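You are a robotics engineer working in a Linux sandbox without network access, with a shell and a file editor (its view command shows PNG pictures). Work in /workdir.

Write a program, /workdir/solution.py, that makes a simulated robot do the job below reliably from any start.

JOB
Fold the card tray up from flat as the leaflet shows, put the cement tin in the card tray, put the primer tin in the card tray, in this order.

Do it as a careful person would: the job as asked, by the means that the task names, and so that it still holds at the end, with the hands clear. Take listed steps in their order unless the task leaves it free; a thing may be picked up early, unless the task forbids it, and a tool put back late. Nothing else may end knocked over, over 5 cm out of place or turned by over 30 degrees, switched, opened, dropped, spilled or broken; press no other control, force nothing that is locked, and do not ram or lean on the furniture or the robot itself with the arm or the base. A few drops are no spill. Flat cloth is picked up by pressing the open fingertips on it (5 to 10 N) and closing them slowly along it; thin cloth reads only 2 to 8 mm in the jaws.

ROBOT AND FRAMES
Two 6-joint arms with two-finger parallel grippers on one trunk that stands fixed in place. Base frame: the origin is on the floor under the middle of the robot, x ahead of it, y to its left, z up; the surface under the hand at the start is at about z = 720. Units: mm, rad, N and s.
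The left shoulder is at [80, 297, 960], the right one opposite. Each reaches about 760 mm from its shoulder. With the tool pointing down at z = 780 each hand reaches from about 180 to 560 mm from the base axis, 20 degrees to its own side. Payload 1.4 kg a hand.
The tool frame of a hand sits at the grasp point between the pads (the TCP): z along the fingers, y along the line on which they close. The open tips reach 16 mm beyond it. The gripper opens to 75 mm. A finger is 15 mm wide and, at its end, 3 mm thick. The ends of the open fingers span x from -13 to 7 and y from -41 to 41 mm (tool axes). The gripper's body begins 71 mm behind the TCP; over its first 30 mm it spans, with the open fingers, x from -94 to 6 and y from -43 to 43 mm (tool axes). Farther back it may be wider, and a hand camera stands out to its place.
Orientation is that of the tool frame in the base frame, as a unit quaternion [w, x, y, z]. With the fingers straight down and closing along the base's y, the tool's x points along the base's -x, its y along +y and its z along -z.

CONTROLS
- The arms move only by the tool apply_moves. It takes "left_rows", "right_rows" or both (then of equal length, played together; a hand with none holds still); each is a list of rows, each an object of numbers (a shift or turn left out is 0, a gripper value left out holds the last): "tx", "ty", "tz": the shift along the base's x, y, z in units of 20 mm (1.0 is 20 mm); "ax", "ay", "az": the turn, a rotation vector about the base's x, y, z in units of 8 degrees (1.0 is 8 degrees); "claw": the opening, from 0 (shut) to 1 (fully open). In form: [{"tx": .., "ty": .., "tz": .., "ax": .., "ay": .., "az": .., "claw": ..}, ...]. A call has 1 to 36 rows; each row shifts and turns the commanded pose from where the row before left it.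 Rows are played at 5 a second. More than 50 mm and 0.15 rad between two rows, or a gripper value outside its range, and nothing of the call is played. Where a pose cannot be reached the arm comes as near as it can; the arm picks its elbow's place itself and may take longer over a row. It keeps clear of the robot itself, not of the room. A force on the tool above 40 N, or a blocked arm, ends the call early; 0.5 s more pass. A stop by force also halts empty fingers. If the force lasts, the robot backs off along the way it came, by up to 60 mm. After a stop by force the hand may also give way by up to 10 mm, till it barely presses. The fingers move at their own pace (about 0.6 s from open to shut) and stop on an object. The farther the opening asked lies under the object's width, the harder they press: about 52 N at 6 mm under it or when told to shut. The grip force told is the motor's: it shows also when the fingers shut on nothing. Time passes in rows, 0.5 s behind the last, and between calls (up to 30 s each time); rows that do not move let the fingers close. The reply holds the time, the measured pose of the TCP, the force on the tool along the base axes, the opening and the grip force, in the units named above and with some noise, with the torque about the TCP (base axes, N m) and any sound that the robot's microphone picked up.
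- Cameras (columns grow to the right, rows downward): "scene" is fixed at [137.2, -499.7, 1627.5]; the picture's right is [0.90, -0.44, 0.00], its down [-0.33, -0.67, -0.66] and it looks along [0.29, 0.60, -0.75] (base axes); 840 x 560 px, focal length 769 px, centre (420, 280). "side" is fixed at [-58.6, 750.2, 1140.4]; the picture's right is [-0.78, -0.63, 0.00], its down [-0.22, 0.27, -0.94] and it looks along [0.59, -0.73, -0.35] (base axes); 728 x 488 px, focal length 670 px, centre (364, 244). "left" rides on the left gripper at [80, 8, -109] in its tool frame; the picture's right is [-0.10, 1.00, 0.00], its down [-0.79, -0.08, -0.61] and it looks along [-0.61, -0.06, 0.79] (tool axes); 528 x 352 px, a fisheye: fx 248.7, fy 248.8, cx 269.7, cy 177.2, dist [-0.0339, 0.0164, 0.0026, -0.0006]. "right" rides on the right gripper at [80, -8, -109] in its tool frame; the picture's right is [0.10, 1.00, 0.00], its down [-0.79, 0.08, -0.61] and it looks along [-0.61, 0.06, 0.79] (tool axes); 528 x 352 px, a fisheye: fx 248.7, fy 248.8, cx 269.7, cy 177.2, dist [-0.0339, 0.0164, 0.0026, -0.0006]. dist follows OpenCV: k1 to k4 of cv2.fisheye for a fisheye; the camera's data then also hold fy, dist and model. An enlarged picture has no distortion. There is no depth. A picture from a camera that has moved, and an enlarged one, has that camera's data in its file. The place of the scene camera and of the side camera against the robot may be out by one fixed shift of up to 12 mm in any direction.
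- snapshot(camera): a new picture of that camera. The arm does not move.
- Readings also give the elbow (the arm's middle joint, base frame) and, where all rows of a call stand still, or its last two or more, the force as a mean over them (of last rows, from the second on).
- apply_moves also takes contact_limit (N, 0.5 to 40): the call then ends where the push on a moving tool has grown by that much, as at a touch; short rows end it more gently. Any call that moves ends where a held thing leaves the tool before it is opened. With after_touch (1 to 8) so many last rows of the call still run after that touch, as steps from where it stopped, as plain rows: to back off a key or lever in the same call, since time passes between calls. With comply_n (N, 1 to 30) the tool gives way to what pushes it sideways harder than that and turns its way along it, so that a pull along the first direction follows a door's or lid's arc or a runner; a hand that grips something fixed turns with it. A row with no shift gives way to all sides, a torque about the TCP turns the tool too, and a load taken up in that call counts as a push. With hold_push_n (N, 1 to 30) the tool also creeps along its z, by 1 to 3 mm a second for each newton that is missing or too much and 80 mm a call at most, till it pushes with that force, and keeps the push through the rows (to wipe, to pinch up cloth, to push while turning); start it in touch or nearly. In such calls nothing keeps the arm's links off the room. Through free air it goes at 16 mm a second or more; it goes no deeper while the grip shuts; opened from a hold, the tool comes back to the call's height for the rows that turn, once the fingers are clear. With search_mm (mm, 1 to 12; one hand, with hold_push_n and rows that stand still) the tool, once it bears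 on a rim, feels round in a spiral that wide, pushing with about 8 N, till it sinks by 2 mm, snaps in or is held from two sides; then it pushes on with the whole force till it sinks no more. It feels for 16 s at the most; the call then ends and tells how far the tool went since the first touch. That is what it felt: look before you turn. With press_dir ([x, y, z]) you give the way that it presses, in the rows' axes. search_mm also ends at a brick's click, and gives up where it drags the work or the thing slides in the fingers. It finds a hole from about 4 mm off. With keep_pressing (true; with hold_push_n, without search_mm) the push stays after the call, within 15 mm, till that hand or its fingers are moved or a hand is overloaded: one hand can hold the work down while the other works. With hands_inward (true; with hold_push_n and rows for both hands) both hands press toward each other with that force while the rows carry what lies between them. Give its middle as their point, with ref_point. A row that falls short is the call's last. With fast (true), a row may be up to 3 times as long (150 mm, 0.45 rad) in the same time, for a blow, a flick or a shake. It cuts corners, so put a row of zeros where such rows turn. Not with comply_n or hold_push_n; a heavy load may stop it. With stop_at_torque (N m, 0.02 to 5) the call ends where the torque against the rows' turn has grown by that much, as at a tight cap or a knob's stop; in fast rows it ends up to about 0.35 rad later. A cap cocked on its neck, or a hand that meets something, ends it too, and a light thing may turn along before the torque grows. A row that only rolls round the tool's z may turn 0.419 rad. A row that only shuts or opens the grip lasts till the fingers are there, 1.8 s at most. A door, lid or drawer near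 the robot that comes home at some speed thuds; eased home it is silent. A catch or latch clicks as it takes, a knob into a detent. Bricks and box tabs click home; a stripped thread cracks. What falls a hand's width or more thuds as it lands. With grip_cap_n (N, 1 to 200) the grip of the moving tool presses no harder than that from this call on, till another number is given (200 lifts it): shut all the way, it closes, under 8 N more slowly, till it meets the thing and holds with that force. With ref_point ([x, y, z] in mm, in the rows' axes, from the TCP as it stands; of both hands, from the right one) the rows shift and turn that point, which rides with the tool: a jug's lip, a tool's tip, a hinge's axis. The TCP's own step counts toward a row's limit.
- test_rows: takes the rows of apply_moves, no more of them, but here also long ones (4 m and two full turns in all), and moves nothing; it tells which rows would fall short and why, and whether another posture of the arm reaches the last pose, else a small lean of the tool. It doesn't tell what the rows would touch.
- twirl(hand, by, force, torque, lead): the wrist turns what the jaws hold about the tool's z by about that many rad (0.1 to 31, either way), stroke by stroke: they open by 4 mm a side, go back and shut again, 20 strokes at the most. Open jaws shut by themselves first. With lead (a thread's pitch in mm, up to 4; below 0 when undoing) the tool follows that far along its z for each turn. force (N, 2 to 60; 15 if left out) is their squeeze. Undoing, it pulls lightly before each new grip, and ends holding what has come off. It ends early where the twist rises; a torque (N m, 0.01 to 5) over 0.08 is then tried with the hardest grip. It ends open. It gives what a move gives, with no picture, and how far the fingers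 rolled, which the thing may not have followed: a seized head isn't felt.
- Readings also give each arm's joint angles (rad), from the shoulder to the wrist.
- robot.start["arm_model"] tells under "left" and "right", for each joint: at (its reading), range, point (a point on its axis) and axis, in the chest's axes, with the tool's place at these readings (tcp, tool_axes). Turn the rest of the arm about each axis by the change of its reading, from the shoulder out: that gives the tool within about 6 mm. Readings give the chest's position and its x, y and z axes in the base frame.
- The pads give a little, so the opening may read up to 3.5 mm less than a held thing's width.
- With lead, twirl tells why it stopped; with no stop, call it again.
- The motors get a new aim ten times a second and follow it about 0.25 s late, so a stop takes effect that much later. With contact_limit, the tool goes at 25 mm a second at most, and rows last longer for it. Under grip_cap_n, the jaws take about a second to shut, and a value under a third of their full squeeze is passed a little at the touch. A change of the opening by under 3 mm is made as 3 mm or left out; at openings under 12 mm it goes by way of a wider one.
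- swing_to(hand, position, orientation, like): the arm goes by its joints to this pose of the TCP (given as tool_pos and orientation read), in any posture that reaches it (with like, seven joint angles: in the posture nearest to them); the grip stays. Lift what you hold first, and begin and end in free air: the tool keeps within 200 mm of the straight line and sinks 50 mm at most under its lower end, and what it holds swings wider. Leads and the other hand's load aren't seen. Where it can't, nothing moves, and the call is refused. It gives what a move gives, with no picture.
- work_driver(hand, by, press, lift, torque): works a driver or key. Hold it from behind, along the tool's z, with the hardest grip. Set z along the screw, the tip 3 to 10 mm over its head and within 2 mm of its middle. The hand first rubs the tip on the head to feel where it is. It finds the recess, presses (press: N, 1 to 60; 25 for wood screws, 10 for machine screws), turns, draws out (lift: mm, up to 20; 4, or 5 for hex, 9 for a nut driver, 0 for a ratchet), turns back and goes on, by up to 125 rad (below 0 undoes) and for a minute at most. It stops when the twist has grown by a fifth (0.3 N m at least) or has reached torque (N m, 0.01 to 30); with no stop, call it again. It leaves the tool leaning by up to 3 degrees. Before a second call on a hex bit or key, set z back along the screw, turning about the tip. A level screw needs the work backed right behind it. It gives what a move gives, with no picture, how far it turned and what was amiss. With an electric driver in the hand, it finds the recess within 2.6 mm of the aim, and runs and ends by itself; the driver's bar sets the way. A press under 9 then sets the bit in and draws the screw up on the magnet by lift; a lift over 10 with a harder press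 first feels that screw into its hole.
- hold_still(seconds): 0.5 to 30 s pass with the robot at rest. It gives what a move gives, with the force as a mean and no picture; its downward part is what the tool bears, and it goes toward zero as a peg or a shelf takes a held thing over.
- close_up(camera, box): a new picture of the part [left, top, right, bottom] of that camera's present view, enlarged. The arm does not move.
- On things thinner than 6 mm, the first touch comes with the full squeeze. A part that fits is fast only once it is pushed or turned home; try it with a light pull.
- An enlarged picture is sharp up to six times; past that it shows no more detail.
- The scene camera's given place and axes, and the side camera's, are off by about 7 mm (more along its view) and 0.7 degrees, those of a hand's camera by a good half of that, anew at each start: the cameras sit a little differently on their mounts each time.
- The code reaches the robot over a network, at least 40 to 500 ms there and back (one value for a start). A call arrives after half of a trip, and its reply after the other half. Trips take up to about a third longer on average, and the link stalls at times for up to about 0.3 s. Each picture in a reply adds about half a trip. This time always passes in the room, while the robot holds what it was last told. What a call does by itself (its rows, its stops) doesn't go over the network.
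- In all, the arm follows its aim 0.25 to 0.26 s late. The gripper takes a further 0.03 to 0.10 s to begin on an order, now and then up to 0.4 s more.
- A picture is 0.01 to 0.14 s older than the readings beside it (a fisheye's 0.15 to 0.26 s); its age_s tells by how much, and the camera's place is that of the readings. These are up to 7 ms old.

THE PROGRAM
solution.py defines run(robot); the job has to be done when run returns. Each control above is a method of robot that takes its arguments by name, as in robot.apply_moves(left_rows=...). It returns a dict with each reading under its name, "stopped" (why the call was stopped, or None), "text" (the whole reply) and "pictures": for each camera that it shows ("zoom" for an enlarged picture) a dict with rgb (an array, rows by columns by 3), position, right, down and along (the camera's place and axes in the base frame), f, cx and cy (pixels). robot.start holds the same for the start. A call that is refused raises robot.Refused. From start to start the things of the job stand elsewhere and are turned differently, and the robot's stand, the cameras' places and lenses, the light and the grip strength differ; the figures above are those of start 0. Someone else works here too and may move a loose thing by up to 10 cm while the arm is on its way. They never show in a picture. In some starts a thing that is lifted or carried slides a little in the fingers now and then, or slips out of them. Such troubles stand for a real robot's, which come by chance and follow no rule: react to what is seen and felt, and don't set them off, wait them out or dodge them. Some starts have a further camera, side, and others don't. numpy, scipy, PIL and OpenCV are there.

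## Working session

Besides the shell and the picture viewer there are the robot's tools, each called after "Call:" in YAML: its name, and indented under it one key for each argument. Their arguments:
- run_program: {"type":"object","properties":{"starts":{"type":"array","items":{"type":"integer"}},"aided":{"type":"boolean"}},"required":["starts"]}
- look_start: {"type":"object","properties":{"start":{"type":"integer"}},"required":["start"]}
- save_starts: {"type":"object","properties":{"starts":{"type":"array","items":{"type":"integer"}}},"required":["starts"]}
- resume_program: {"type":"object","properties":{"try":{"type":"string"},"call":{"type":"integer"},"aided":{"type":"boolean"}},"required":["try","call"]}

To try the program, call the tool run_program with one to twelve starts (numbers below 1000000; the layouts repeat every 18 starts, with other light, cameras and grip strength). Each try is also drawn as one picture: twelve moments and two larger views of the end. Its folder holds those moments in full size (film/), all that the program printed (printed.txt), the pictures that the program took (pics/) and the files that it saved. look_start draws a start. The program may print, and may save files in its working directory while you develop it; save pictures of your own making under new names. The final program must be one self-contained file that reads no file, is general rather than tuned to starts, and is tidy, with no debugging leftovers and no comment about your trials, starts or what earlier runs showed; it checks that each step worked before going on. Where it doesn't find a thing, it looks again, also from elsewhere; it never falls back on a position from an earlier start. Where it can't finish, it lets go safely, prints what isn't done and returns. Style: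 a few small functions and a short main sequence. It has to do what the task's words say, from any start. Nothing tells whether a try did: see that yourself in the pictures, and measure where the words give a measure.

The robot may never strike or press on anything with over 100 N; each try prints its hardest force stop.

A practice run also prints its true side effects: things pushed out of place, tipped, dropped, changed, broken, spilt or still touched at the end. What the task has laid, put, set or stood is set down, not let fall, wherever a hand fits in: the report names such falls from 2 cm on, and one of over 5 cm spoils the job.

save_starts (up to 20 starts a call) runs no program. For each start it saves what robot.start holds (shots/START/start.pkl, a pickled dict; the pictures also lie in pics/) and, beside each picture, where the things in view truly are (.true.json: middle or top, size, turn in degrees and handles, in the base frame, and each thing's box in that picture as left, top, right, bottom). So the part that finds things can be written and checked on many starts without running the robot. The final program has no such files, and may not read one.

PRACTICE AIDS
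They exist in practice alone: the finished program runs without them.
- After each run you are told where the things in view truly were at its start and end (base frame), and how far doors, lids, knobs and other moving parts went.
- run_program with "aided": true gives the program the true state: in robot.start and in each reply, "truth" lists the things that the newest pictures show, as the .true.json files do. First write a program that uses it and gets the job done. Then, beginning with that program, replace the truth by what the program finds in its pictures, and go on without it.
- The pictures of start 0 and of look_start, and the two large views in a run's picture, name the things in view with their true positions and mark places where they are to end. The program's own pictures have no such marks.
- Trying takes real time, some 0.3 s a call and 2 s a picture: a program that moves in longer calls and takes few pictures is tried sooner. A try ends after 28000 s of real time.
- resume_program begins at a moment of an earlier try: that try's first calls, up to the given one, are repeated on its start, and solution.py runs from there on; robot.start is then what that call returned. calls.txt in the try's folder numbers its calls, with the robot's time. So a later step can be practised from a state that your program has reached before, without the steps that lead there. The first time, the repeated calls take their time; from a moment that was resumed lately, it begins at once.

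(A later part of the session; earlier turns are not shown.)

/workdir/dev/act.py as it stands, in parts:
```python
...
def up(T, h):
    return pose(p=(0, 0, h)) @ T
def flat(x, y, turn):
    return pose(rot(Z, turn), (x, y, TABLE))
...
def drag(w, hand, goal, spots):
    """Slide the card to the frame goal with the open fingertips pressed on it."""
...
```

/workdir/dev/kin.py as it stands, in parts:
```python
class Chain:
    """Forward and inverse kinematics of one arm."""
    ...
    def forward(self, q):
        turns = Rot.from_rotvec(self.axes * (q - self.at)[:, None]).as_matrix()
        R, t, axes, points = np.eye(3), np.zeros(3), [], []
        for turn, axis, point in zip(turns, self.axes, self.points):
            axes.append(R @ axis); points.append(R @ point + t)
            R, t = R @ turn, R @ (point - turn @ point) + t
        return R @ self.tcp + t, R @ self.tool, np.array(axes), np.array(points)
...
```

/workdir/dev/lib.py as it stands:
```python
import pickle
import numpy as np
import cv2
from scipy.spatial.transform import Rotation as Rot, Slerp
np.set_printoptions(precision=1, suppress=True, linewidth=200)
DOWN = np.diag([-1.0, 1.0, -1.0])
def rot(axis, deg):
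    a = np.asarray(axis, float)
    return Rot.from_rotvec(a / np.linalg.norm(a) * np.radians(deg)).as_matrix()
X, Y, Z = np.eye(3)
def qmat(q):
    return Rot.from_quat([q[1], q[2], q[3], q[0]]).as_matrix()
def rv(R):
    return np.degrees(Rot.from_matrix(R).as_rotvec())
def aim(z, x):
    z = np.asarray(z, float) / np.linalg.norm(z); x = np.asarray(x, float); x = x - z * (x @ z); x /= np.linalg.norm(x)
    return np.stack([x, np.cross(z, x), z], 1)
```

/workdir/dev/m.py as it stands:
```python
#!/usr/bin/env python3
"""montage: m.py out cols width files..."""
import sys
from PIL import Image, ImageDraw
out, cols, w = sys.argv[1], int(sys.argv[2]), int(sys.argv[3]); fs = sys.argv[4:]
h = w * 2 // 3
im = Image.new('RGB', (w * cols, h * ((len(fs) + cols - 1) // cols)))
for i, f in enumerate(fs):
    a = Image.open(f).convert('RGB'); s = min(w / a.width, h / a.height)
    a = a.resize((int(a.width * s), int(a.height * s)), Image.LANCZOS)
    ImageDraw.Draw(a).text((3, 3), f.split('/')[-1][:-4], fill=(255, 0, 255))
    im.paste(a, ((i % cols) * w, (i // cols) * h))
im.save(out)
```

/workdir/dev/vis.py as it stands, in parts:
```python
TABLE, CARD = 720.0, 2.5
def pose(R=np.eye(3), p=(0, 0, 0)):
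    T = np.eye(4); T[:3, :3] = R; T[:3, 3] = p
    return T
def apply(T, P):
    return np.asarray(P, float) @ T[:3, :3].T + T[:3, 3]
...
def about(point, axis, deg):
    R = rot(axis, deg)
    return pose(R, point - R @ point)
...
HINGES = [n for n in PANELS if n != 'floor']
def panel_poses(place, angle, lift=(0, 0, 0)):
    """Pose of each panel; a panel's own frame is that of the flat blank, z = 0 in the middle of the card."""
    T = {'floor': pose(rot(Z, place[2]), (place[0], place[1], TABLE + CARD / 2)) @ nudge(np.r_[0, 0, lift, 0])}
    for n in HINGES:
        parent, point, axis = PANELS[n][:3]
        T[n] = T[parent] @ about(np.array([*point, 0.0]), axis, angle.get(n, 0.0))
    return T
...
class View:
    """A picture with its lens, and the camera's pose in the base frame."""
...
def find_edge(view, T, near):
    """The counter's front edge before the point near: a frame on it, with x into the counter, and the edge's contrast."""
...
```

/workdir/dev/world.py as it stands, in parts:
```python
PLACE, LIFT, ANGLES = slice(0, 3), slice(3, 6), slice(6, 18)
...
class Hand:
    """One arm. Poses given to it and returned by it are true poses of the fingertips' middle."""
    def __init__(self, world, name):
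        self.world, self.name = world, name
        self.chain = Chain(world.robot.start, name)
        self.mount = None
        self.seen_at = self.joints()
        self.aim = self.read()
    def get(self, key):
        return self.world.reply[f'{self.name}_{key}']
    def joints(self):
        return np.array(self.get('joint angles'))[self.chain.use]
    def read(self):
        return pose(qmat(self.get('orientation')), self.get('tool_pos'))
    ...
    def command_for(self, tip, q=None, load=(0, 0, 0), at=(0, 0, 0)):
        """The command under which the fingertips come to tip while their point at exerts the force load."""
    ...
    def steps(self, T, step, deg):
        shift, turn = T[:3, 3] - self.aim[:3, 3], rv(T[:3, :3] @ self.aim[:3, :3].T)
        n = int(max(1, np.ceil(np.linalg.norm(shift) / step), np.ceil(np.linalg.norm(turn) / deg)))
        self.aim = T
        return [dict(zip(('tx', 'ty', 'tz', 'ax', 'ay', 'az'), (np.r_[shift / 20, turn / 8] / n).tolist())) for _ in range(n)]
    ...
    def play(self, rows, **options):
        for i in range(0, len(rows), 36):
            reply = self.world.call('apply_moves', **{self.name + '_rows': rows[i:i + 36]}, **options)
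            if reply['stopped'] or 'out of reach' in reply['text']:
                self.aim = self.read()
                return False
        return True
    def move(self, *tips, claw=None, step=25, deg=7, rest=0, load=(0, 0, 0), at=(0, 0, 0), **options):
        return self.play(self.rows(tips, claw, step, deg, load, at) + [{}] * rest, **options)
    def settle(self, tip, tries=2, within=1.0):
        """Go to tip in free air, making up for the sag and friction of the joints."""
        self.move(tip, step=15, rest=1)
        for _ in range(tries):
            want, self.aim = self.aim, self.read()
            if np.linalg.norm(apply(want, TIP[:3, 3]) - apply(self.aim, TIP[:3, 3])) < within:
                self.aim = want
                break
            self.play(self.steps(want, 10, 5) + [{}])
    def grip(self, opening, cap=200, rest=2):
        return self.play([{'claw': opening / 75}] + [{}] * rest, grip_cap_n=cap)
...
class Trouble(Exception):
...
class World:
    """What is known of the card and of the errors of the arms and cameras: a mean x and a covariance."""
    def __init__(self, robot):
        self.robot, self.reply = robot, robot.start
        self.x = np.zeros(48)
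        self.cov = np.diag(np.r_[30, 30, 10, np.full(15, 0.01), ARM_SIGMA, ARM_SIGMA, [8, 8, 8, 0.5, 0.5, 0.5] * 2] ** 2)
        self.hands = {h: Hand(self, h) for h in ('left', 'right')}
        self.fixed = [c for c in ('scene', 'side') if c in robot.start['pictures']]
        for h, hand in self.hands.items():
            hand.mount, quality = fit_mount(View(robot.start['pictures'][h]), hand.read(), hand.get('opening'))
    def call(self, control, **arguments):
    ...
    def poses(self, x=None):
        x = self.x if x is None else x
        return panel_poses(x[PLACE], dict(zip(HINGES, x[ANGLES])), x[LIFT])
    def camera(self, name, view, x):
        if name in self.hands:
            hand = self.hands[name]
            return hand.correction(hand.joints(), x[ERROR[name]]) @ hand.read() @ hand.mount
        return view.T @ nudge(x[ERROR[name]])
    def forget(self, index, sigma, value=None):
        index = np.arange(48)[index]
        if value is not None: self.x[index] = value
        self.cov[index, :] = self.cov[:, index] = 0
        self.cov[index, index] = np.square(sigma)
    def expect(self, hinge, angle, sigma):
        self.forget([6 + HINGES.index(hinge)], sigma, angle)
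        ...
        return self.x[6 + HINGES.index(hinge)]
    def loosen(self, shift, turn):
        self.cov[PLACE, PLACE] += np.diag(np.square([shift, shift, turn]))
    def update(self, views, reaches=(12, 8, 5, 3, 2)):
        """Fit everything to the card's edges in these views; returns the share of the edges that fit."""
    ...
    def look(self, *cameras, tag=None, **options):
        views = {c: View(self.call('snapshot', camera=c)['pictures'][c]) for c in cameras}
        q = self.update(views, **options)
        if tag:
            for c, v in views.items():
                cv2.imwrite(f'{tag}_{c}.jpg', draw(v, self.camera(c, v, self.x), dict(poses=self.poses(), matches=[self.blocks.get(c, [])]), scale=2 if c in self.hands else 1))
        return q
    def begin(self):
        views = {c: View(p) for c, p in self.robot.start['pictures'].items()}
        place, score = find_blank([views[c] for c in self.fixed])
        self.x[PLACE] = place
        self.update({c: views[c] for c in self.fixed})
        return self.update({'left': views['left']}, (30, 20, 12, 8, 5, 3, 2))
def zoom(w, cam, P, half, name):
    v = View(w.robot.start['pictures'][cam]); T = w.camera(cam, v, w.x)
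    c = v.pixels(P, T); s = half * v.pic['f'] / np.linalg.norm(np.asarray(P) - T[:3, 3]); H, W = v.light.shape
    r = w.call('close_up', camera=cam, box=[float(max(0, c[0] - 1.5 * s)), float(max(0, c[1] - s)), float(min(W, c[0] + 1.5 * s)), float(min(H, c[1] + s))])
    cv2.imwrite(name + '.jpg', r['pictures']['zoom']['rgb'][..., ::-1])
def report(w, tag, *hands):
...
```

View /workdir/dev/t.png

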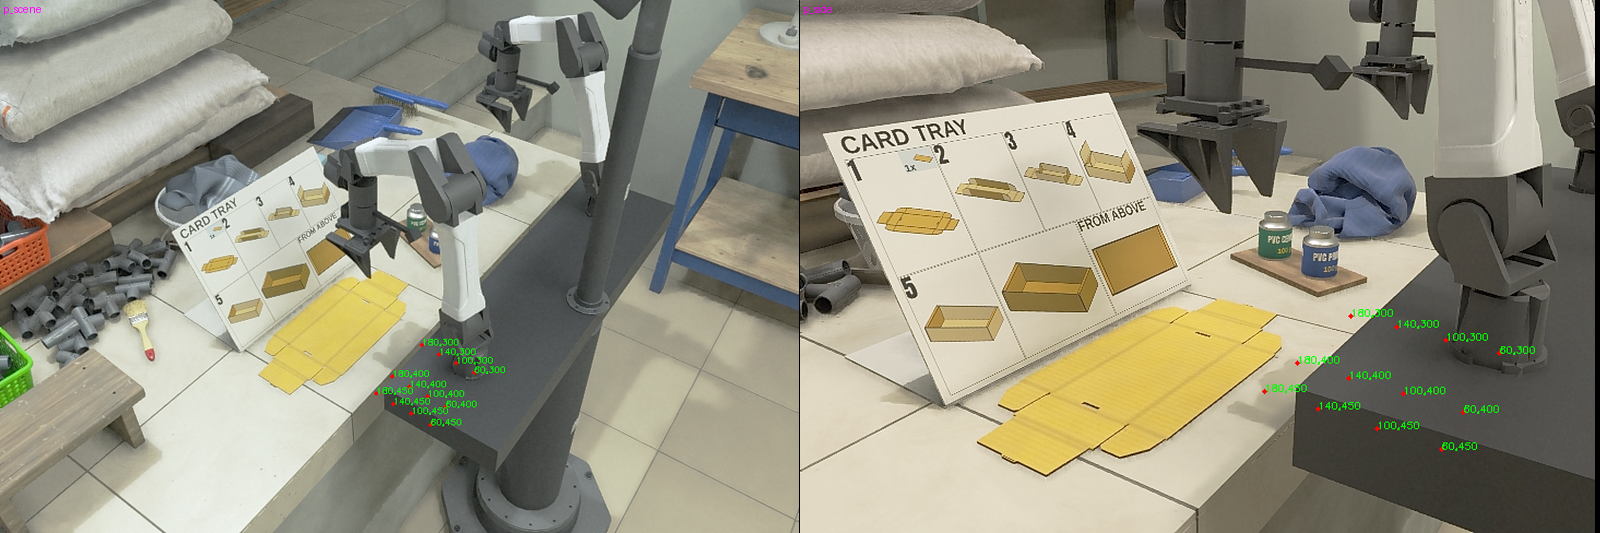

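```bash
cd /workdir
python3 - <<'E'
import re
s=open('dev/world.py').read()
i=s.index('def zoom(')
open('dev/dbg.py','w').write(s[i:]+'''def checkpoint(w, name):
    d = {k: v for k, v in w.__dict__.items() if k not in ('robot', 'reply', 'hands', 'blocks')}
    hands = {h: {k: (v.__dict__ if k == 'chain' else v) for k, v in a.__dict__.items() if k != 'world'} for h, a in w.hands.items()}
    pickle.dump((d, hands), open(f'ck_{name}.pkl', 'wb')); print('checkpoint', name, w.n)
def restore(robot):
    import base64
    d, hands = pickle.loads(base64.b64decode(CK))
    w = World.__new__(World); w.__dict__.update(d); w.robot = robot; w.hands = {}; w.n = 0
    for h, a in hands.items():
        hand = w.hands[h] = Hand.__new__(Hand); hand.__dict__.update(a); hand.world = w
        hand.chain = Chain.__new__(Chain); hand.chain.__dict__.update(a['chain'])
    w.reply = robot.start; w.n = d['n']
    return w
def est(w, tag=''):
    print(tag, 'est', w.x[:3], ' '.join(f"{n[0][0]}{''.join('+' if k > 0 else '-' for k in n[1:])}={w.angle(n):.0f}" for n in HINGES if abs(w.angle(n)) > 1), getattr(w, 'quality', ''))
def see(w, tag, *hands):
    w.call('snapshot', camera='scene'); report(w, tag, *hands)
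''')
s=s[:i]
s=s.replace('''    def loosen(self''','''    def flip(self):
        """Name the card's parts as seen from its other side."""
        order = np.arange(48)
        order[ANGLES] = [6 + HINGES.index((n[0], *(-k for k in n[1:]))) for n in HINGES]
        self.x, self.cov = self.x[order], self.cov[np.ix_(order, order)]
        self.x[2] = (self.x[2] + 270) % 360 - 90
    def loosen(self''')
s=s.replace("""    def __init__(self, robot):
        self.robot, self.reply = robot, robot.start
""","""    def __init__(self, robot):
        self.robot, self.reply = robot, robot.start
        self.lenses = {c: {k: v for k, v in p.items() if k != 'rgb'} for c, p in robot.start['pictures'].items()}
""")
open('dev/world.py','w').write(s)
d=open('dev/dbg.py').read()
d=d.replace("v = View(w.robot.start['pictures'][cam]);","v = View(dict(w.lenses[cam], rgb=np.zeros((int(w.lenses[cam]['cy'] * 2), int(w.lenses[cam]['cx'] * 2), 3), 'u1')));")
open('dev/dbg.py','w').write(d)
E
cat > dev/mk.sh <<'E'
#!/bin/bash
# mk.sh experiment.py [checkpoint.pkl]
cd /workdir; cat dev/lib.py dev/kin.py dev/vis.py dev/world.py dev/dbg.py dev/act.py $1 > solution.py
if [ -n "$2" ]; then echo "CK = '$(base64 -w0 $2)'" >> solution.py; fi
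python3 -m py_compile solution.py; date
E
cat >> dev/act.py <<'E'
FRONT, BACK = ('wall', 1), ('wall', -1)
def wall_at(frame, angle):
    return up(frame, CARD / 2) @ about(np.array([0, 51.5, 0]), X, angle)
def on_wall(u, height, lean):
    """Fingertips across the front wall, in that panel's frame."""
    return pose(aim(-Y, -X) @ rot(Y, lean), (u, 51.5 + height, 0))
def pinch_overhang(w, hand, u=70, height=15, slope=38):
    """Take the front wall, which lies over the counter's edge, by its faces. Returns the grip."""
    def jaws(opening, above=0.0, back=0.0):
        angle = slope - np.degrees(np.arcsin(np.clip((opening - CARD) / (48 - height), 0, np.sin(np.radians(slope)))))
        R = (wall_at(w.frame(), slope) @ on_wall(u, height, 10))[:3, :3]
        upper = apply(wall_at(w.frame(), angle), (u, 51.5 + height, CARD / 2 + above))
        return pose(R, upper + R[:, 1] * max(opening, CARD) / 2 - R[:, 2] * back)
    hand.move(*[wall_at(w.frame(), a) @ on_wall(u, 100, 10) for a in (90, 60)], jaws(46, 8, 55), claw=46, rest=2)
    w.look(hand.name, tag='pinch0')
    hand.move(jaws(46, 6, 12), step=12)
    hand.settle(jaws(46, 5))
    rows = []
    for opening in (38, 30, 23, 16, 9, 0):
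        rows += hand.rows([jaws(opening, 2)], claw=opening, load=(0, 0, -1)) + [{}]
    hand.play(rows + [{}] * 3, grip_cap_n=40)
    w.expect(FRONT, slope - 2, 4); w.loosen(6, 2)
    w.look(hand.name, tag='pinch1', reaches=(20, 12, 8, 5, 3, 2))
    held = apply(np.linalg.inv(w.poses()[FRONT]), hand.tip()[:3, 3])
    print('held', held - (0, 51.5, 0), hand.get('opening'))
    return on_wall(held[0], held[1] - 51.5, 10)
def carry(w, hand, grip, stations, press=0.0):
    """Lead the held front wall through stations (x, y, turn, angle of the wall)."""
    now, tips = np.r_[w.x[PLACE], w.angle(FRONT)], []
    for station in np.array(stations, float):
        n = int(max(1, np.abs(station - now)[2:].max() / 7))
        tips += [wall_at(flat(*s[:3]), s[3]) @ grip for s in np.linspace(now, station, n + 1)[1:]]
        now = station
    ok = hand.move(*tips, step=15, deg=7.9, rest=1, load=(0, 0, -press))
    frame = hand.tip() @ np.linalg.inv(wall_at(np.eye(4), now[3]) @ grip)
    w.x[PLACE] = *frame[:2, 3], now[2]
    w.expect(FRONT, now[3], 3)
    return ok
def release_wall(w, hand, grip):
    tip = hand.tip()
    hand.move(tip, claw=20, rest=2)
    hand.move(tip @ pose(p=(0, 0, -20)), claw=40, step=10)
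    hand.move(up(tip @ pose(p=(0, 0, -60)), 50), rest=1)
    w.loosen(6, 3); w.expect(FRONT, w.angle(FRONT), 8)
    w.look(hand.name, tag='rel', reaches=(30, 20, 12, 8, 5, 3, 2))
def survey(w):
    L = w.hands['left']
    L.move(pose(DOWN, (290, 260, 900)), rest=2)
    v = View(w.call('snapshot', camera='left')['pictures']['left']); w.update({'left': v})
    E, sc = find_edge(v, w.camera('left', v, w.x), w.x[:2]); print('edge', E[:3, 3], sc, w.x[:3])
    w.edge = E[0, 3]
def to_edge(w, hand, spots):
    goal = flat(w.edge + 63, 480, 90)
    for _ in range(5):
        if abs(w.x[0] - goal[0, 3]) < 4 and abs(w.x[2] - 90) < 2 and abs(w.x[1] - 480) < 20: return
        drag(w, hand, goal, [pose(aim(-Z, Y), (0, v, 0)) for v in spots])
E
cat > dev/e14.py <<'E'
def run(robot):
    w = World(robot); w.begin(); L = w.hands['left']
    survey(w); e = w.edge
    to_edge(w, L, (0, 30, 60)); checkpoint(w, 'edge')
    g = pinch_overhang(w, L); report(w, 'pinched', L); est(w)
    carry(w, L, g, [(*w.x[:3], 112)], 5); see(w, 'f112', L)
    carry(w, L, g, [(*w.x[:3], 85), (e + 20, 440, 45, 85), (e + 10, 380, 0, 85), (e + 63, 400, -45, 90)], 2); see(w, 'turned', L)
    carry(w, L, g, [(*w.x[:3], 152)], 7); see(w, 'f152', L)
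    carry(w, L, g, [(*w.x[:3], 84)], 1); see(w, 'f84', L)
    carry(w, L, g, [(e + 63, 480, -90, 84)], 0); see(w, 'placed', L); est(w)
    release_wall(w, L, g); report(w, 'released', L); est(w)
    w.flip(); checkpoint(w, 'A')
E
dev/mk.sh dev/e14.py
```

```text
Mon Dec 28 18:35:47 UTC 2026
```

Call:
run_program:
  starts: [17]
  aided: true

```text
start 17: the program ran to its end; ended at 60 s after 35 calls; force stops 0; side effects: none; picture: runs/024_start17/film.png
truly, at the start (base frame, mm): card tray middle [421.0, 262.0, 721.0], turned -91.0 degrees; cement tin middle [475.0, -132.0, 764.0], turned 69.0 degrees; card tray inside top [425.0, 262.0, 723.0], turned -91.0 degrees; primer tin middle [382.0, -96.0, 764.0], turned 69.0 degrees; blue t-shirt middle [463.0, -406.0, 765.0], its own corners (two of the hem, then the upper outer ends) [[563.0, -450.0, 722.0], [530.0, -431.0, 721.0], [560.0, -366.0, 750.0], [560.0, -381.0, 724.0]], the middle of its top edge [405.0, -384.0, 798.0], 12% lying open; card tray front wall middle [345.0, 263.0, 721.0], turned to -0.0 degrees (shut 90.0, open 0.0); card tray right front ear middle [345.0, 136.0, 721.0], turned to 0.0 degrees (shut 90.0, open 0.0); card tray right outer wall middle [419.0, 129.0, 721.0], turned to 0.0 degrees (shut 90.0, open 0.0); card tray right wall top middle [418.0, 102.0, 721.0], turned to -0.0 degrees (shut 90.0, open 0.0); card tray left front ear middle [349.0, 390.0, 721.0], turned to 0.0 degrees (shut 90.0, open 0.0); card tray right inner wall middle [418.0, 75.0, 721.0], turned to -0.0 degrees (shut 90.0, open 0.0); card tray back wall middle [497.0, 260.0, 721.0], turned to -0.0 degrees (shut 90.0, open 0.0); card tray right back ear middle [493.0, 133.0, 721.0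], turned to 0.0 degrees (shut 90.0, open 0.0); card tray left outer wall middle [423.0, 394.0, 721.0], turned to 0.0 degrees (shut 90.0, open 0.0); card tray left wall top middle [424.0, 421.0, 721.0], turned to -0.0 degrees (shut 90.0, open 0.0); card tray left back ear middle [497.0, 387.0, 721.0], turned to 0.0 degrees (shut 90.0, open 0.0)
truly, at the end (base frame, mm): card tray middle [313.0, 476.0, 721.0], turned 90.0 degrees; cement tin middle [475.0, -132.0, 764.0], turned 69.0 degrees; card tray inside top [309.0, 476.0, 723.0], turned 90.0 degrees; primer tin middle [382.0, -96.0, 764.0], turned 69.0 degrees; card tray left front ear middle [370.0, 348.0, 743.0], turned to -1.4 degrees (shut 90.0, open 0.0); card tray front wall middle [371.0, 475.0, 745.0], turned to 75.2 degrees (shut 90.0, open 0.0); card tray left outer wall middle [312.0, 343.0, 722.0], turned to 0.8 degrees (shut 90.0, open 0.0); card tray left wall top middle [312.0, 316.0, 722.0], turned to 0.0 degrees (shut 90.0, open 0.0); card tray left inner wall middle [312.0, 289.0, 723.0], turned to -0.0 degrees (shut 90.0, open 0.0); blue t-shirt middle [463.0, -406.0, 765.0], its own corners (two of the hem, then the upper outer ends) [[563.0, -450.0, 722.0], [530.0, -431.0, 721.0], [560.0, -366.0, 750.0], [560.0, -381.0, 724.0]], the middle of its top edge [405.0, -384.0, 798.0], 12% lying open; card tray left back ear middle [238.0, 349.0, 723.0], turned to 1.3 degrees (shut 90.0, open 0.0); card tray back wall middle [237.0, 476.0, 722.0], turned to 1.3 degrees (shut 90.0, open 0.0); card tray right front ear middle [371.0, 602.0, 743.0], turned to -1.2 degrees (shut 90.0, open 0.0); card tray right outer wall middle [313.0, 608.0, 722.0], turned to 0.0 degrees (shut 90.0, open 0.0);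 card tray right back ear middle [239.0, 603.0, 722.0], turned to 0.1 degrees (shut 90.0, open 0.0); card tray right wall top middle [313.0, 635.0, 722.0], turned to 0.1 degrees (shut 90.0, open 0.0)
truly, parts that move: card tray front wall turns from 90 (shut) to 0 (open) degrees: -0 at the start, -0 to 138.7 on the way, 75.2 at the end; card tray right front ear turns from 90 (shut) to 0 (open) degrees: 0 at the start, -4.2 to 0.1 on the way, -1.2 at the end; card tray right outer wall turns from 90 (shut) to 0 (open) degrees: 0 at the start, -1.8 to 0 on the way, 0 at the end; card tray right wall top turns from 90 (shut) to 0 (open) degrees: -0 at the start, -0 to 0.1 on the way, 0.1 at the end; card tray left front ear turns from 90 (shut) to 0 (open) degrees: 0 at the start, -7.6 to 0 on the way, -1.4 at the end; card tray right inner wall turns from 90 (shut) to 0 (open) degrees: -0 at the start, -0 to -0 on the way, 0 at the end; card tray back wall turns from 90 (shut) to 0 (open) degrees: -0 at the start, -0 to 3.4 on the way, 1.3 at the end; card tray right back ear turns from 90 (shut) to 0 (open) degrees: 0 at the start, 0 to 0.1 on the way, 0.1 at the end
edge [253.2 267.6 720. ] 0.47483632 [428.2 266.8  89. ]
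dragged [318.4 481.4  90.3] goal [277.  554.6]
checkpoint edge 13
held [70.2 22.7  4.6] 2.3
pinched [320.0, 463.0, 724.0] -90.0 t3 bw=2 fw=31 | l [70.2 67.1 18.3] z[ -9. -46. -33.] F[-1.  0. -0.] o2.3
 est [321.2 469.9  88.6] w+=36 {'left': (65, 165)}
f112 [317.0, 462.0, 721.0] -92.0 t0 bw=1 fw=110 | l [70.5 42.6 21.6] z[ -9.  21. -53.] F[-5. -4.  5.] o2.3
turned [307.0, 394.0, 722.0] 135.0 t0 bw=1 fw=88 | l [70.  52.1 20.1] z[ -9.  -1. -56.] F[-2. -0.  2.] o2.3
f152 [305.0, 391.0, 726.0] 135.0 t3 bw=3 fw=138 lbe=1 lfe=-7 low=2 rfe=-4 row=-1 | l [70.8 30.6 16. ] z[-10.  50. -27.] F[-1.  1. 12.] o6.0
f84 [310.0, 392.0, 723.0] 135.0 t1 bw=1 fw=83 lbe=1 lfe=-1 low=1 rfe=-1 row=-1 | l [70.2 53.6 23.7] z[ -9.  -6. -56.] F[-2. -2.  0.] o2.3
placed [313.0, 476.0, 723.0] 90.0 t2 bw=1 fw=82 lbe=1 lfe=-1 low=0 rfe=-1 | l [70.4 53.6 22.8] z[ -9.  -6. -56.] F[ 2. -1. -0.] o2.3
 est [316.4 477.2 -90. ] w+=84 {'left': (65, 165)}
released [313.0, 476.0, 721.0] 90.0 t0 bw=1 fw=75 lbe=1 lfe=-1 low=0 rfe=-1 | l [ 81.9  59.2 127.8] z[ -9.  -7. -56.] F[ 1.  0. -0.] o40.3
 est [318.4 478.6 -91.1] w+=84 {'left': (76, 197)}
checkpoint A 35
```

```bash
cd /workdir/runs/024_start17; ls pics | grep png | tr '\n' ' '; python3 ../../dev/m.py ../../dev/t.png 2 800 pinch0_left.jpg pinch1_left.jpg rel_left.jpg $(ls pics/*scene.png | sed -n 4p); tail -12 log.txt
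```

```text
000_left.png 000_right.png 000_scene.png 000_side.png 002_left.png 005_left.png 016_left.png 019_left.png 026_left.png 028_scene.png 031_scene.png 033_scene.png 035_scene.png 037_scene.png 041_left.png 17 l 2 [ 9.3 -1.9 -8.5  0.   0.   0. ] [] {} -> [231.8 544.6 706.7] [ 44. -10. -35.] F [-1.  0.  1.] o 46.0 0.0 
18 l 2 [ 2.6 -3.1  2.5  0.1 -0.5  0.3] [] {} -> [235.  539.1 707.2] [ 45. -10. -35.] F [-0. -0. -1.] o 46.0 0.0 
19 l 2 [-0.5  2.3  2.2  0.6  0.2 -0.4] [] {} -> [235.2 540.6 709. ] [ 45. -10. -35.] F [-1.  1. -1.] o 46.0 0.1 
20 l 15 [17.   0.5 19.4  0.4  0.8 -0.1] [38, 30, 23, 16, 9, 0] {'grip_c': 40} -> [256.3 541.5 738.3] [ 46. -10. -33.] F [-1.  0. -0.] o 2.3 36.8 
22 l 12 [51.1  5.5  5.5  3.6 72.3 -0.8] [] {} -> [280.8 541.8 741.6] [-21.  -9. -53.] F [-5. -4.  5.] o 2.3 35.6 
24 l 33 [ 111.3 -164.2   12.2    0.   -27.8 -133.8] [] {} -> [399.6 382.9 740.1] [ -8.   6. -56.] F [-2. -0.  2.] o 2.3 35.8 
26 l 10 [-31.  -32.7 -41.8  39.9 -40.5  -1.5] [] {} -> [387.2 367.2 736. ] [ 28.  42. -27.] F [-1.  1. 12.] o 6.0 38.6 
28 l 11 [ 33.6  32.3  44.1 -43.9  44.6   2.5] [] {} -> [402.8 381.7 743.7] [-11.   2. -56.] F [-2. -2.  0.] o 2.3 32.8 
30 l 7 [-35.1  25.2   1.5  -0.8   0.4 -45. ] [] {} -> [370.  406.9 742.8] [ -6.   9. -56.] F [ 2. -1. -0.] o 2.3 32.9 
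32 l 3 [-0.  -2.7 -0.9 -0.6  0.5 -0.4] [20] {} -> [370.3 405.9 742.7] [ -6.   9. -56.] F [ 1. -0.  0.] o 20.3 0.0 
33 l 3 [ 2.2 -3.2 19.7  0.  -0.  -0. ] [40] {} -> [370.8 404.3 759.8] [ -7.   9. -56.] F [-0.  0. -2.] o 40.3 0.2 
34 l 5 [ 4.3 -6.5 89.7  0.  -0.  -0. ] [] {} -> [375.7 395.6 848. ] [ -7.   9. -56.] F [ 1.  0. -0.] o 40.3 0.1 
```

View /workdir/dev/t.png

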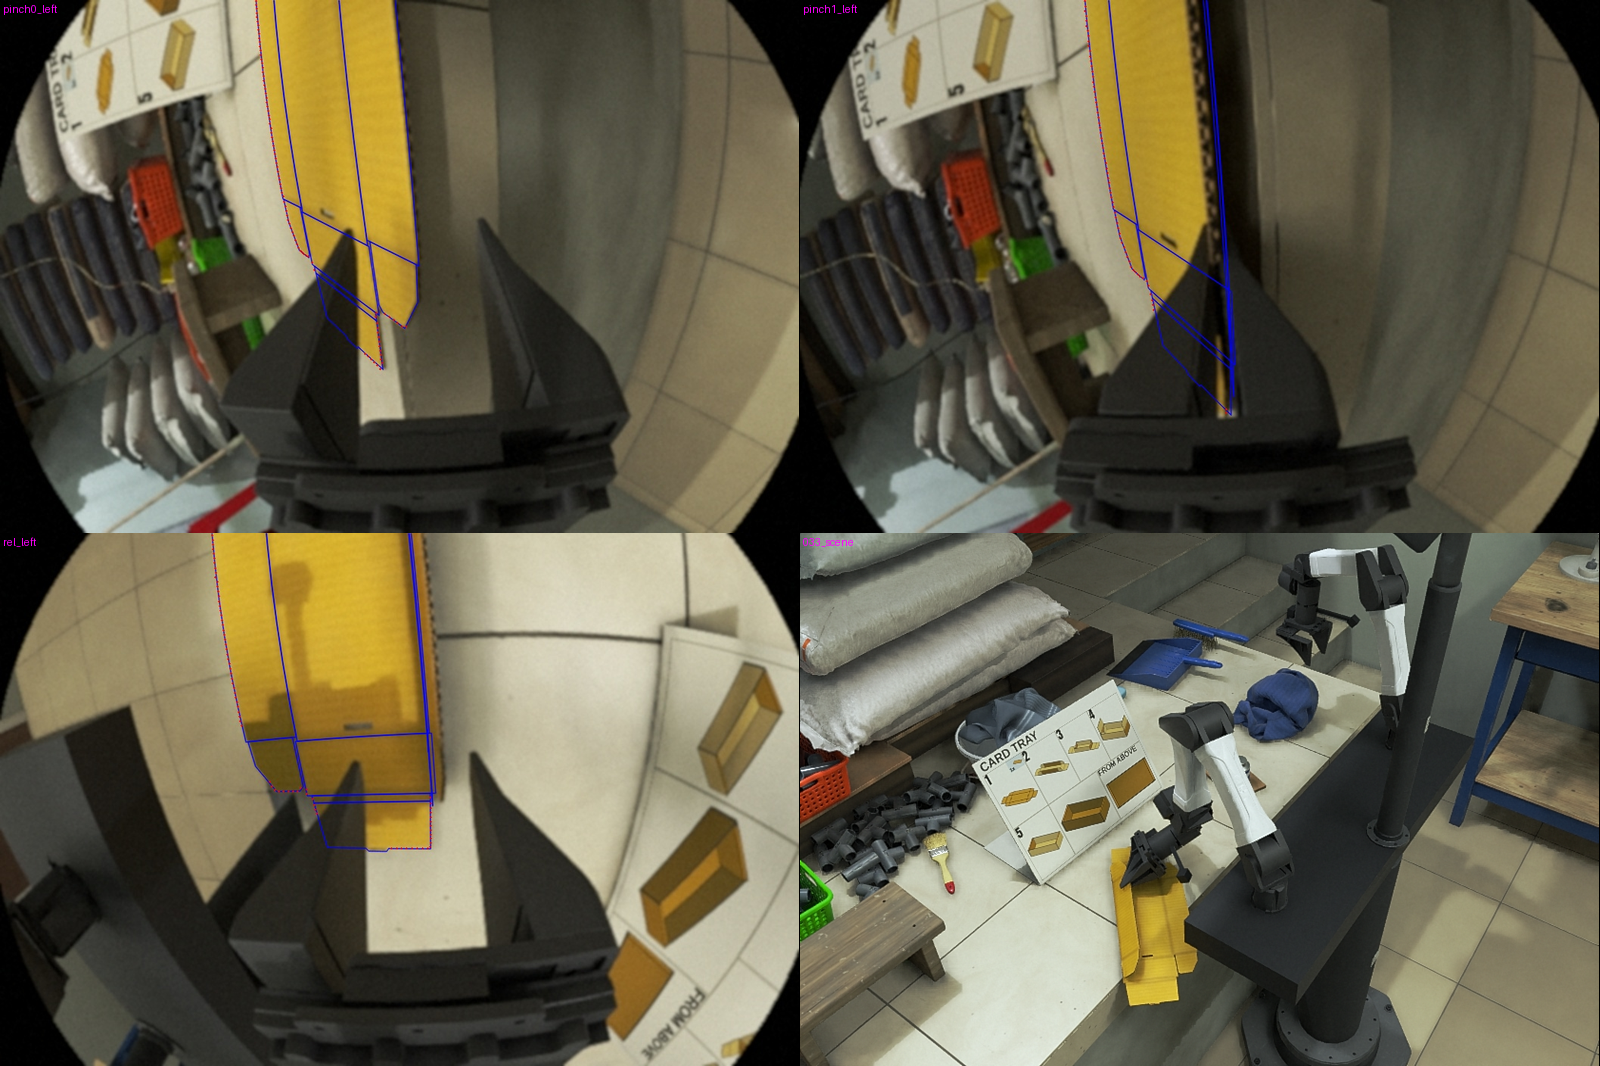

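```bash
cd /workdir; python3 - <<'E'
s=open('dev/act.py').read()
s=s.replace("hand.play(rows + [{}] * 3, grip_cap_n=40)","hand.play(rows + [{}] * 3)")
s=s.replace("""    w.expect(FRONT, slope - 2, 4); w.loosen(6, 2)
    w.look(hand.name, tag='pinch1', reaches=(20, 12, 8, 5, 3, 2))
""","""    w.expect(FRONT, slope - 2, 4); w.loosen(6, 2); w.forget(LIFT, (3, 2, 0.5), (1, 1, 0))
    w.look(hand.name, tag='pinch1', reaches=(20, 12, 8, 5, 3, 2))
""")
s=s.replace("""    print('held', held""","""    w.forget(LIFT, 0.01, 0)
    print('held', held""")
s=s.replace("""def release_wall(w, hand, grip):
    tip = hand.tip()
    hand.move(tip, claw=20, rest=2)
    hand.move(tip @ pose(p=(0, 0, -20)), claw=40, step=10)
    hand.move(up(tip @ pose(p=(0, 0, -60)), 50), rest=1)
    w.loosen(6, 3); w.expect(FRONT, w.angle(FRONT), 8)
    w.look(hand.name, tag='rel', reaches=(30, 20, 12, 8, 5, 3, 2))
""","""def let_go(hand, opening=36):
    tip = hand.tip()
    hand.play(hand.rows([tip], claw=opening / 2) + [{}] * 2 + hand.rows([tip @ pose(p=(0, 0, -20))], claw=opening, step=10)
              + hand.rows([up(tip @ pose(p=(0, 0, -50)), 25)]))
WIDE = (30, 20, 12, 8, 5, 3, 2)
def view_pose(w, e, u=130):
    return w.frame() @ pose(aim(-Z, -e * X), (e * u, 0, 100))
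def inspect(w, hand, e, tag=None, u=130):
    hand.travel(view_pose(w, e, u), claw=75, rest=2)
    return w.look(hand.name, tag=tag, reaches=WIDE)
def fold_ear(w, hand, e, s, most=155):
    ear, wall = ('ear', e, s), ('wall', s)
    grip = pose(aim(-s * Y, -s * e * X) @ rot(Y, 0 if s > 0 else -25), (e * (104.8 + 31), s * (51.5 + 16), 0))
    def at(lean, angle):
        return panel_poses(w.x[PLACE], {wall: lean, ear: angle})[ear] @ grip
    lean, angle = w.angle(wall), w.angle(ear)
    hand.travel(at(lean, angle) @ pose(p=(0, 0, -70)), claw=36)
    hand.move(at(lean, angle) @ pose(p=(0, 0, -10)), step=15)
    hand.settle(at(lean, angle), tries=1)
    hand.grip(0); report(w, 'ear grip', hand)
    rows = []
    for a in np.linspace(angle, most, 16)[1:]:
        rows += hand.rows([at(np.interp(a - angle, (0, 40), (lean, 88)), a)], deg=7.9, load=(0, 0, -np.interp(a, (0, 90), (3, 10))))
    hand.play(rows + [{}]); see(w, 'ear max', hand)
    hand.move(*[at(np.interp(a, (88, 110), (lean, 88)), a) for a in np.linspace(most, 88, 8)[1:]], deg=7.9, rest=1, load=(0, 0, -2))
    let_go(hand, 30)
    w.expect(ear, 84, 12); w.expect(wall, lean, 4); w.loosen(6, 4)
""")
open('dev/act.py','w').write(s)
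s=open('dev/world.py').read()
s=s.replace("""    def settle(self""","""    def travel(self, tip, claw=None, rest=0):
        \"\"\"Go to tip with all joints turning evenly.\"\"\"
        goal = self.command_for(tip)[1]
        if goal is None:
            raise Trouble(f'the {self.name} hand cannot reach {tip[:3, 3].round()}')
        rows, q = [], self.joints()
        for step in np.linspace(q, goal, 2 + int(np.abs(goal - q).max() / 0.1))[1:]:
            p, R = self.chain.forward(step)[:2]
            rows += self.steps(pose(R, p), 40, 8.4)
        if claw is not None:
            rows[0]['claw'] = claw / 75
        return self.play(rows + [{}] * rest)
    def settle(self""")
open('dev/world.py','w').write(s)
E
cat > dev/e14.py <<'E'
def run(robot):
    w = World(robot); w.begin(); L = w.hands['left']
    survey(w); e = w.edge
    to_edge(w, L, (0, 30, 60))
    g = pinch_overhang(w, L); report(w, 'pinched', L)
    carry(w, L, g, [(*w.x[:3], 112)], 5)
    carry(w, L, g, [(*w.x[:3], 85), (e + 20, 440, 45, 85), (e + 10, 380, 0, 85), (e + 63, 400, -45, 90)], 2)
    carry(w, L, g, [(*w.x[:3], 154)], 10); see(w, 'f152', L)
    carry(w, L, g, [(*w.x[:3], 84)], 1)
    carry(w, L, g, [(e + 63, 480, -90, 84)], 0)
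    let_go(L); w.loosen(6, 3); w.expect(FRONT, 80, 6); w.flip()
    inspect(w, L, -1, 'A', 60); report(w, 'released', L); est(w)
    to_edge(w, L, (15, 30, 60)); checkpoint(w, 'A')
    g = pinch_overhang(w, L); report(w, 'pinched', L)
    carry(w, L, g, [(*w.x[:3], 110)], 5)
    carry(w, L, g, [(*w.x[:3], 85), (e + 90, 300, 90, 85)], 2)
    carry(w, L, g, [(*w.x[:3], 128)], 8); see(w, 'f128', L)
    carry(w, L, g, [(*w.x[:3], 85), (max(e + 90, 390), 270, 90, 72)], 1)
    let_go(L); w.loosen(6, 3); w.expect(FRONT, 68, 6)
    inspect(w, L, 1, 'B'); report(w, 'released', L); est(w); checkpoint(w, 'B')
    for s in (1, -1):
        fold_ear(w, L, 1, s); inspect(w, L, 1, f'ear{s}'); report(w, 'ear', L); est(w)
E
dev/mk.sh dev/e14.py
```

```text
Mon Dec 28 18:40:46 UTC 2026
```

Call:
run_program:
  starts: [17]
  aided: true

```text
start 17: the program crashed; ended at 184 s after 107 calls; force stops 0; side effects: none; picture: runs/025_start17/film.png
truly, at the start (base frame, mm): card tray middle [421.0, 262.0, 721.0], turned -91.0 degrees; cement tin middle [475.0, -132.0, 764.0], turned 69.0 degrees; card tray inside top [425.0, 262.0, 723.0], turned -91.0 degrees; primer tin middle [382.0, -96.0, 764.0], turned 69.0 degrees; blue t-shirt middle [463.0, -406.0, 765.0], its own corners (two of the hem, then the upper outer ends) [[563.0, -450.0, 722.0], [530.0, -431.0, 721.0], [560.0, -366.0, 750.0], [560.0, -381.0, 724.0]], the middle of its top edge [405.0, -384.0, 798.0], 12% lying open; card tray front wall middle [345.0, 263.0, 721.0], turned to -0.0 degrees (shut 90.0, open 0.0); card tray right front ear middle [345.0, 136.0, 721.0], turned to 0.0 degrees (shut 90.0, open 0.0); card tray right outer wall middle [419.0, 129.0, 721.0], turned to 0.0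 degrees (shut 90.0, open 0.0); card tray right wall top middle [418.0, 102.0, 721.0], turned to -0.0 degrees (shut 90.0, open 0.0); card tray left front ear middle [349.0, 390.0, 721.0], turned to 0.0 degrees (shut 90.0, open 0.0); card tray right inner wall middle [418.0, 75.0, 721.0], turned to -0.0 degrees (shut 90.0, open 0.0); card tray back wall middle [497.0, 260.0, 721.0], turned to -0.0 degrees (shut 90.0, open 0.0); card tray right back ear middle [493.0, 133.0, 721.0], turned to 0.0 degrees (shut 90.0, open 0.0); card tray left outer wall middle [423.0, 394.0, 721.0], turned to 0.0 degrees (shut 90.0, open 0.0); card tray left wall top middle [424.0, 421.0, 721.0], turned to -0.0 degrees (shut 90.0, open 0.0); card tray left back ear middle [497.0, 387.0, 721.0], turned to 0.0 degrees (shut 90.0, open 0.0)
truly, at the end (base frame, mm): card tray middle [377.0, 260.0, 721.0], turned 85.0 degrees; cement tin middle [475.0, -132.0, 764.0], turned 69.0 degrees; card tray inside top [373.0, 260.0, 723.0], turned 85.0 degrees; primer tin middle [382.0, -96.0, 764.0], turned 69.0 degrees; card tray right back ear middle [345.0, 372.0, 751.0], turned to 78.5 degrees (shut 90.0, open 0.0); card tray right front ear middle [446.0, 381.0, 743.0], turned to 0.1 degrees (shut 90.0, open 0.0); card tray right outer wall middle [388.0, 392.0, 722.0], turned to 0.5 degrees (shut 90.0, open 0.0); card tray right wall top middle [390.0, 419.0, 722.0], turned to -0.0 degrees (shut 90.0, open 0.0); card tray right inner wall middle [393.0, 445.0, 722.0], turned to -0.0 degrees (shut 90.0, open 0.0); card tray back wall middle [316.0, 265.0, 743.0], turned to 65.0 degrees (shut 90.0, open 0.0); card tray front wall middle [436.0, 255.0, 745.0], turned to 72.4 degrees (shut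 90.0, open 0.0); blue t-shirt middle [463.0, -406.0, 765.0], its own corners (two of the hem, then the upper outer ends) [[563.0, -450.0, 722.0], [530.0, -431.0, 721.0], [560.0, -366.0, 750.0], [560.0, -381.0, 724.0]], the middle of its top edge [405.0, -384.0, 798.0], 12% lying open; card tray left back ear middle [306.0, 138.0, 742.0], turned to 0.9 degrees (shut 90.0, open 0.0); card tray left front ear middle [424.0, 128.0, 743.0], turned to 1.3 degrees (shut 90.0, open 0.0); leaflet middle [630.0, 233.0, 853.0], turned -93.0 degrees; card tray left outer wall middle [366.0, 127.0, 722.0], turned to 0.2 degrees (shut 90.0, open 0.0)
truly, parts that move: card tray front wall turns from 90 (shut) to 0 (open) degrees: -0 at the start, -0 to 133.3 on the way, 72.4 at the end; card tray right front ear turns from 90 (shut) to 0 (open) degrees: 0 at the start, 0 to 0.1 on the way, 0.1 at the end; card tray right outer wall turns from 90 (shut) to 0 (open) degrees: 0 at the start, -0.2 to 0.5 on the way, 0.5 at the end; card tray right wall top turns from 90 (shut) to 0 (open) degrees: -0 at the start, -0 to -0 on the way, -0 at the end; card tray left front ear turns from 90 (shut) to 0 (open) degrees: 0 at the start, -2 to 1.4 on the way, 1.3 at the end; card tray right inner wall turns from 90 (shut) to 0 (open) degrees: -0 at the start, -0 to -0 on the way, -0 at the end; card tray back wall turns from 90 (shut) to 0 (open) degrees: -0 at the start, -0 to 125.7 on the way, 65 at the end; card tray right back ear turns from 90 (shut) to 0 (open) degrees: 0 at the start, -1.6 to 149.4 on the way, 78.5 at the end
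[75.1 63.  12.2] z[ -9. -46. -33.] F[-2.  1.  2.] o8.8
  STOP stopped in row 7 (left hand): the held thing left the tool; the commanded pose is now the measured one
f152 [320.0, 453.0, 727.0] 135.0 t4 bw=3 fw=133 lbe=1 lfe=-2 low=1 | l [76.4 35.2 10.7] z[ -8.  50. -26.] F[-5. -3. 22.] o12.0
  STOP stopped in row 5 (left hand): the held thing left the tool; the commanded pose is now the measured one
released [300.0, 463.0, 722.0] 95.0 t0 bw=1 fw=73 lbe=1 lfe=1 | l [-48.2  -5.6 101.2] z[  0.  -0. -57.] F[ 0.  0. -1.] o74.9
 est [307.1 468.7  94.6] w-=76 {'left': (123, 232)}
dragged [317.4 481.6  90.7] goal [319.4 484. ]
dragged [309.7 477.7  90.2] goal [315.7 479.4]
dragged [321.  480.8  90.1] goal [317.1 480. ]
dragged [309.7 478.2  91.1] goal [314.9 479.8]
dragged [320.1 479.8  90.6] goal [317.8 480.1]
checkpoint A 80
held [72.1 20.8  3. ] 8.3
pinched [327.0, 479.0, 727.0] 91.0 t6 bw=14 fw=72 lbe=1 lfe=1 | l [72.  66.3 17.3] z[ -9. -46. -33.] F[-1.  1.  1.] o8.3
f128 [344.0, 302.0, 721.0] 91.0 t0 bw=125 fw=72 lbe=0 lfe=1 | l [72.1 38.9 16.1] z[-10.  34. -45.] F[-5. -1.  9.] o2.1
released [382.0, 271.0, 721.0] 90.0 t0 bw=65 fw=72 lbe=0 lfe=1 | l [130.    3.5 105.2] z[  0.  -1. -57.] F[-1.  0.  0.] o74.9
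 est [388.8 270.8  89.7] w+=66 w-=76 {'left': (100, 159)}
checkpoint B 96
ear grip [385.0, 270.0, 722.0] 89.0 t0 bw=65 fw=72 lbe=0 lfe=1 rbe=-1 | l [136.7  55.8  15.9] z[  0. -23. -52.] F[-0.  1. -0.] o2.1
ear max [377.0, 266.0, 721.0] 85.0 t0 bw=89 fw=72 lbe=0 lfe=1 rbe=149 | l [79.9 38.4 15.7] z[ -1.  -2. -57.] F[1. 5. 6.] o2.1
ear [377.0, 260.0, 721.0] 85.0 t0 bw=65 fw=72 lbe=0 lfe=1 rbe=78 | l [138.1   3.6 100.5] z[  1.  -1. -57.] F[-1. -2.  0.] o74.9
 est [385.1 262.5  85.2] w+=66 w-=76 e++=79 {'left': (96, 156)}
Traceback (most recent call last):
  File "solution.py", line 624, in run
    fold_ear(w, L, 1, s); inspect(w, L, 1, f'ear{s}'); report(w, 'ear', L); est(w)
    ~~~~~~~~^^^^^^^^^^^^
  File "solution.py", line 581, in fold_ear
    hand.travel(at(lean, angle) @ pose(p=(0, 0, -70)), claw=36)
    ~~~~~~~~~~~^^^^^^^^^^^^^^^^^^^^^^^^^^^^^^^^^^^^^^^^^^^^^^^^
  File "solution.py", line 334, in travel
    raise Trouble(f'the {self.name} hand cannot reach {tip[:3, 3].round()}')
<run_path>.Trouble: the left hand cannot reach [470. 421. 798.]
```

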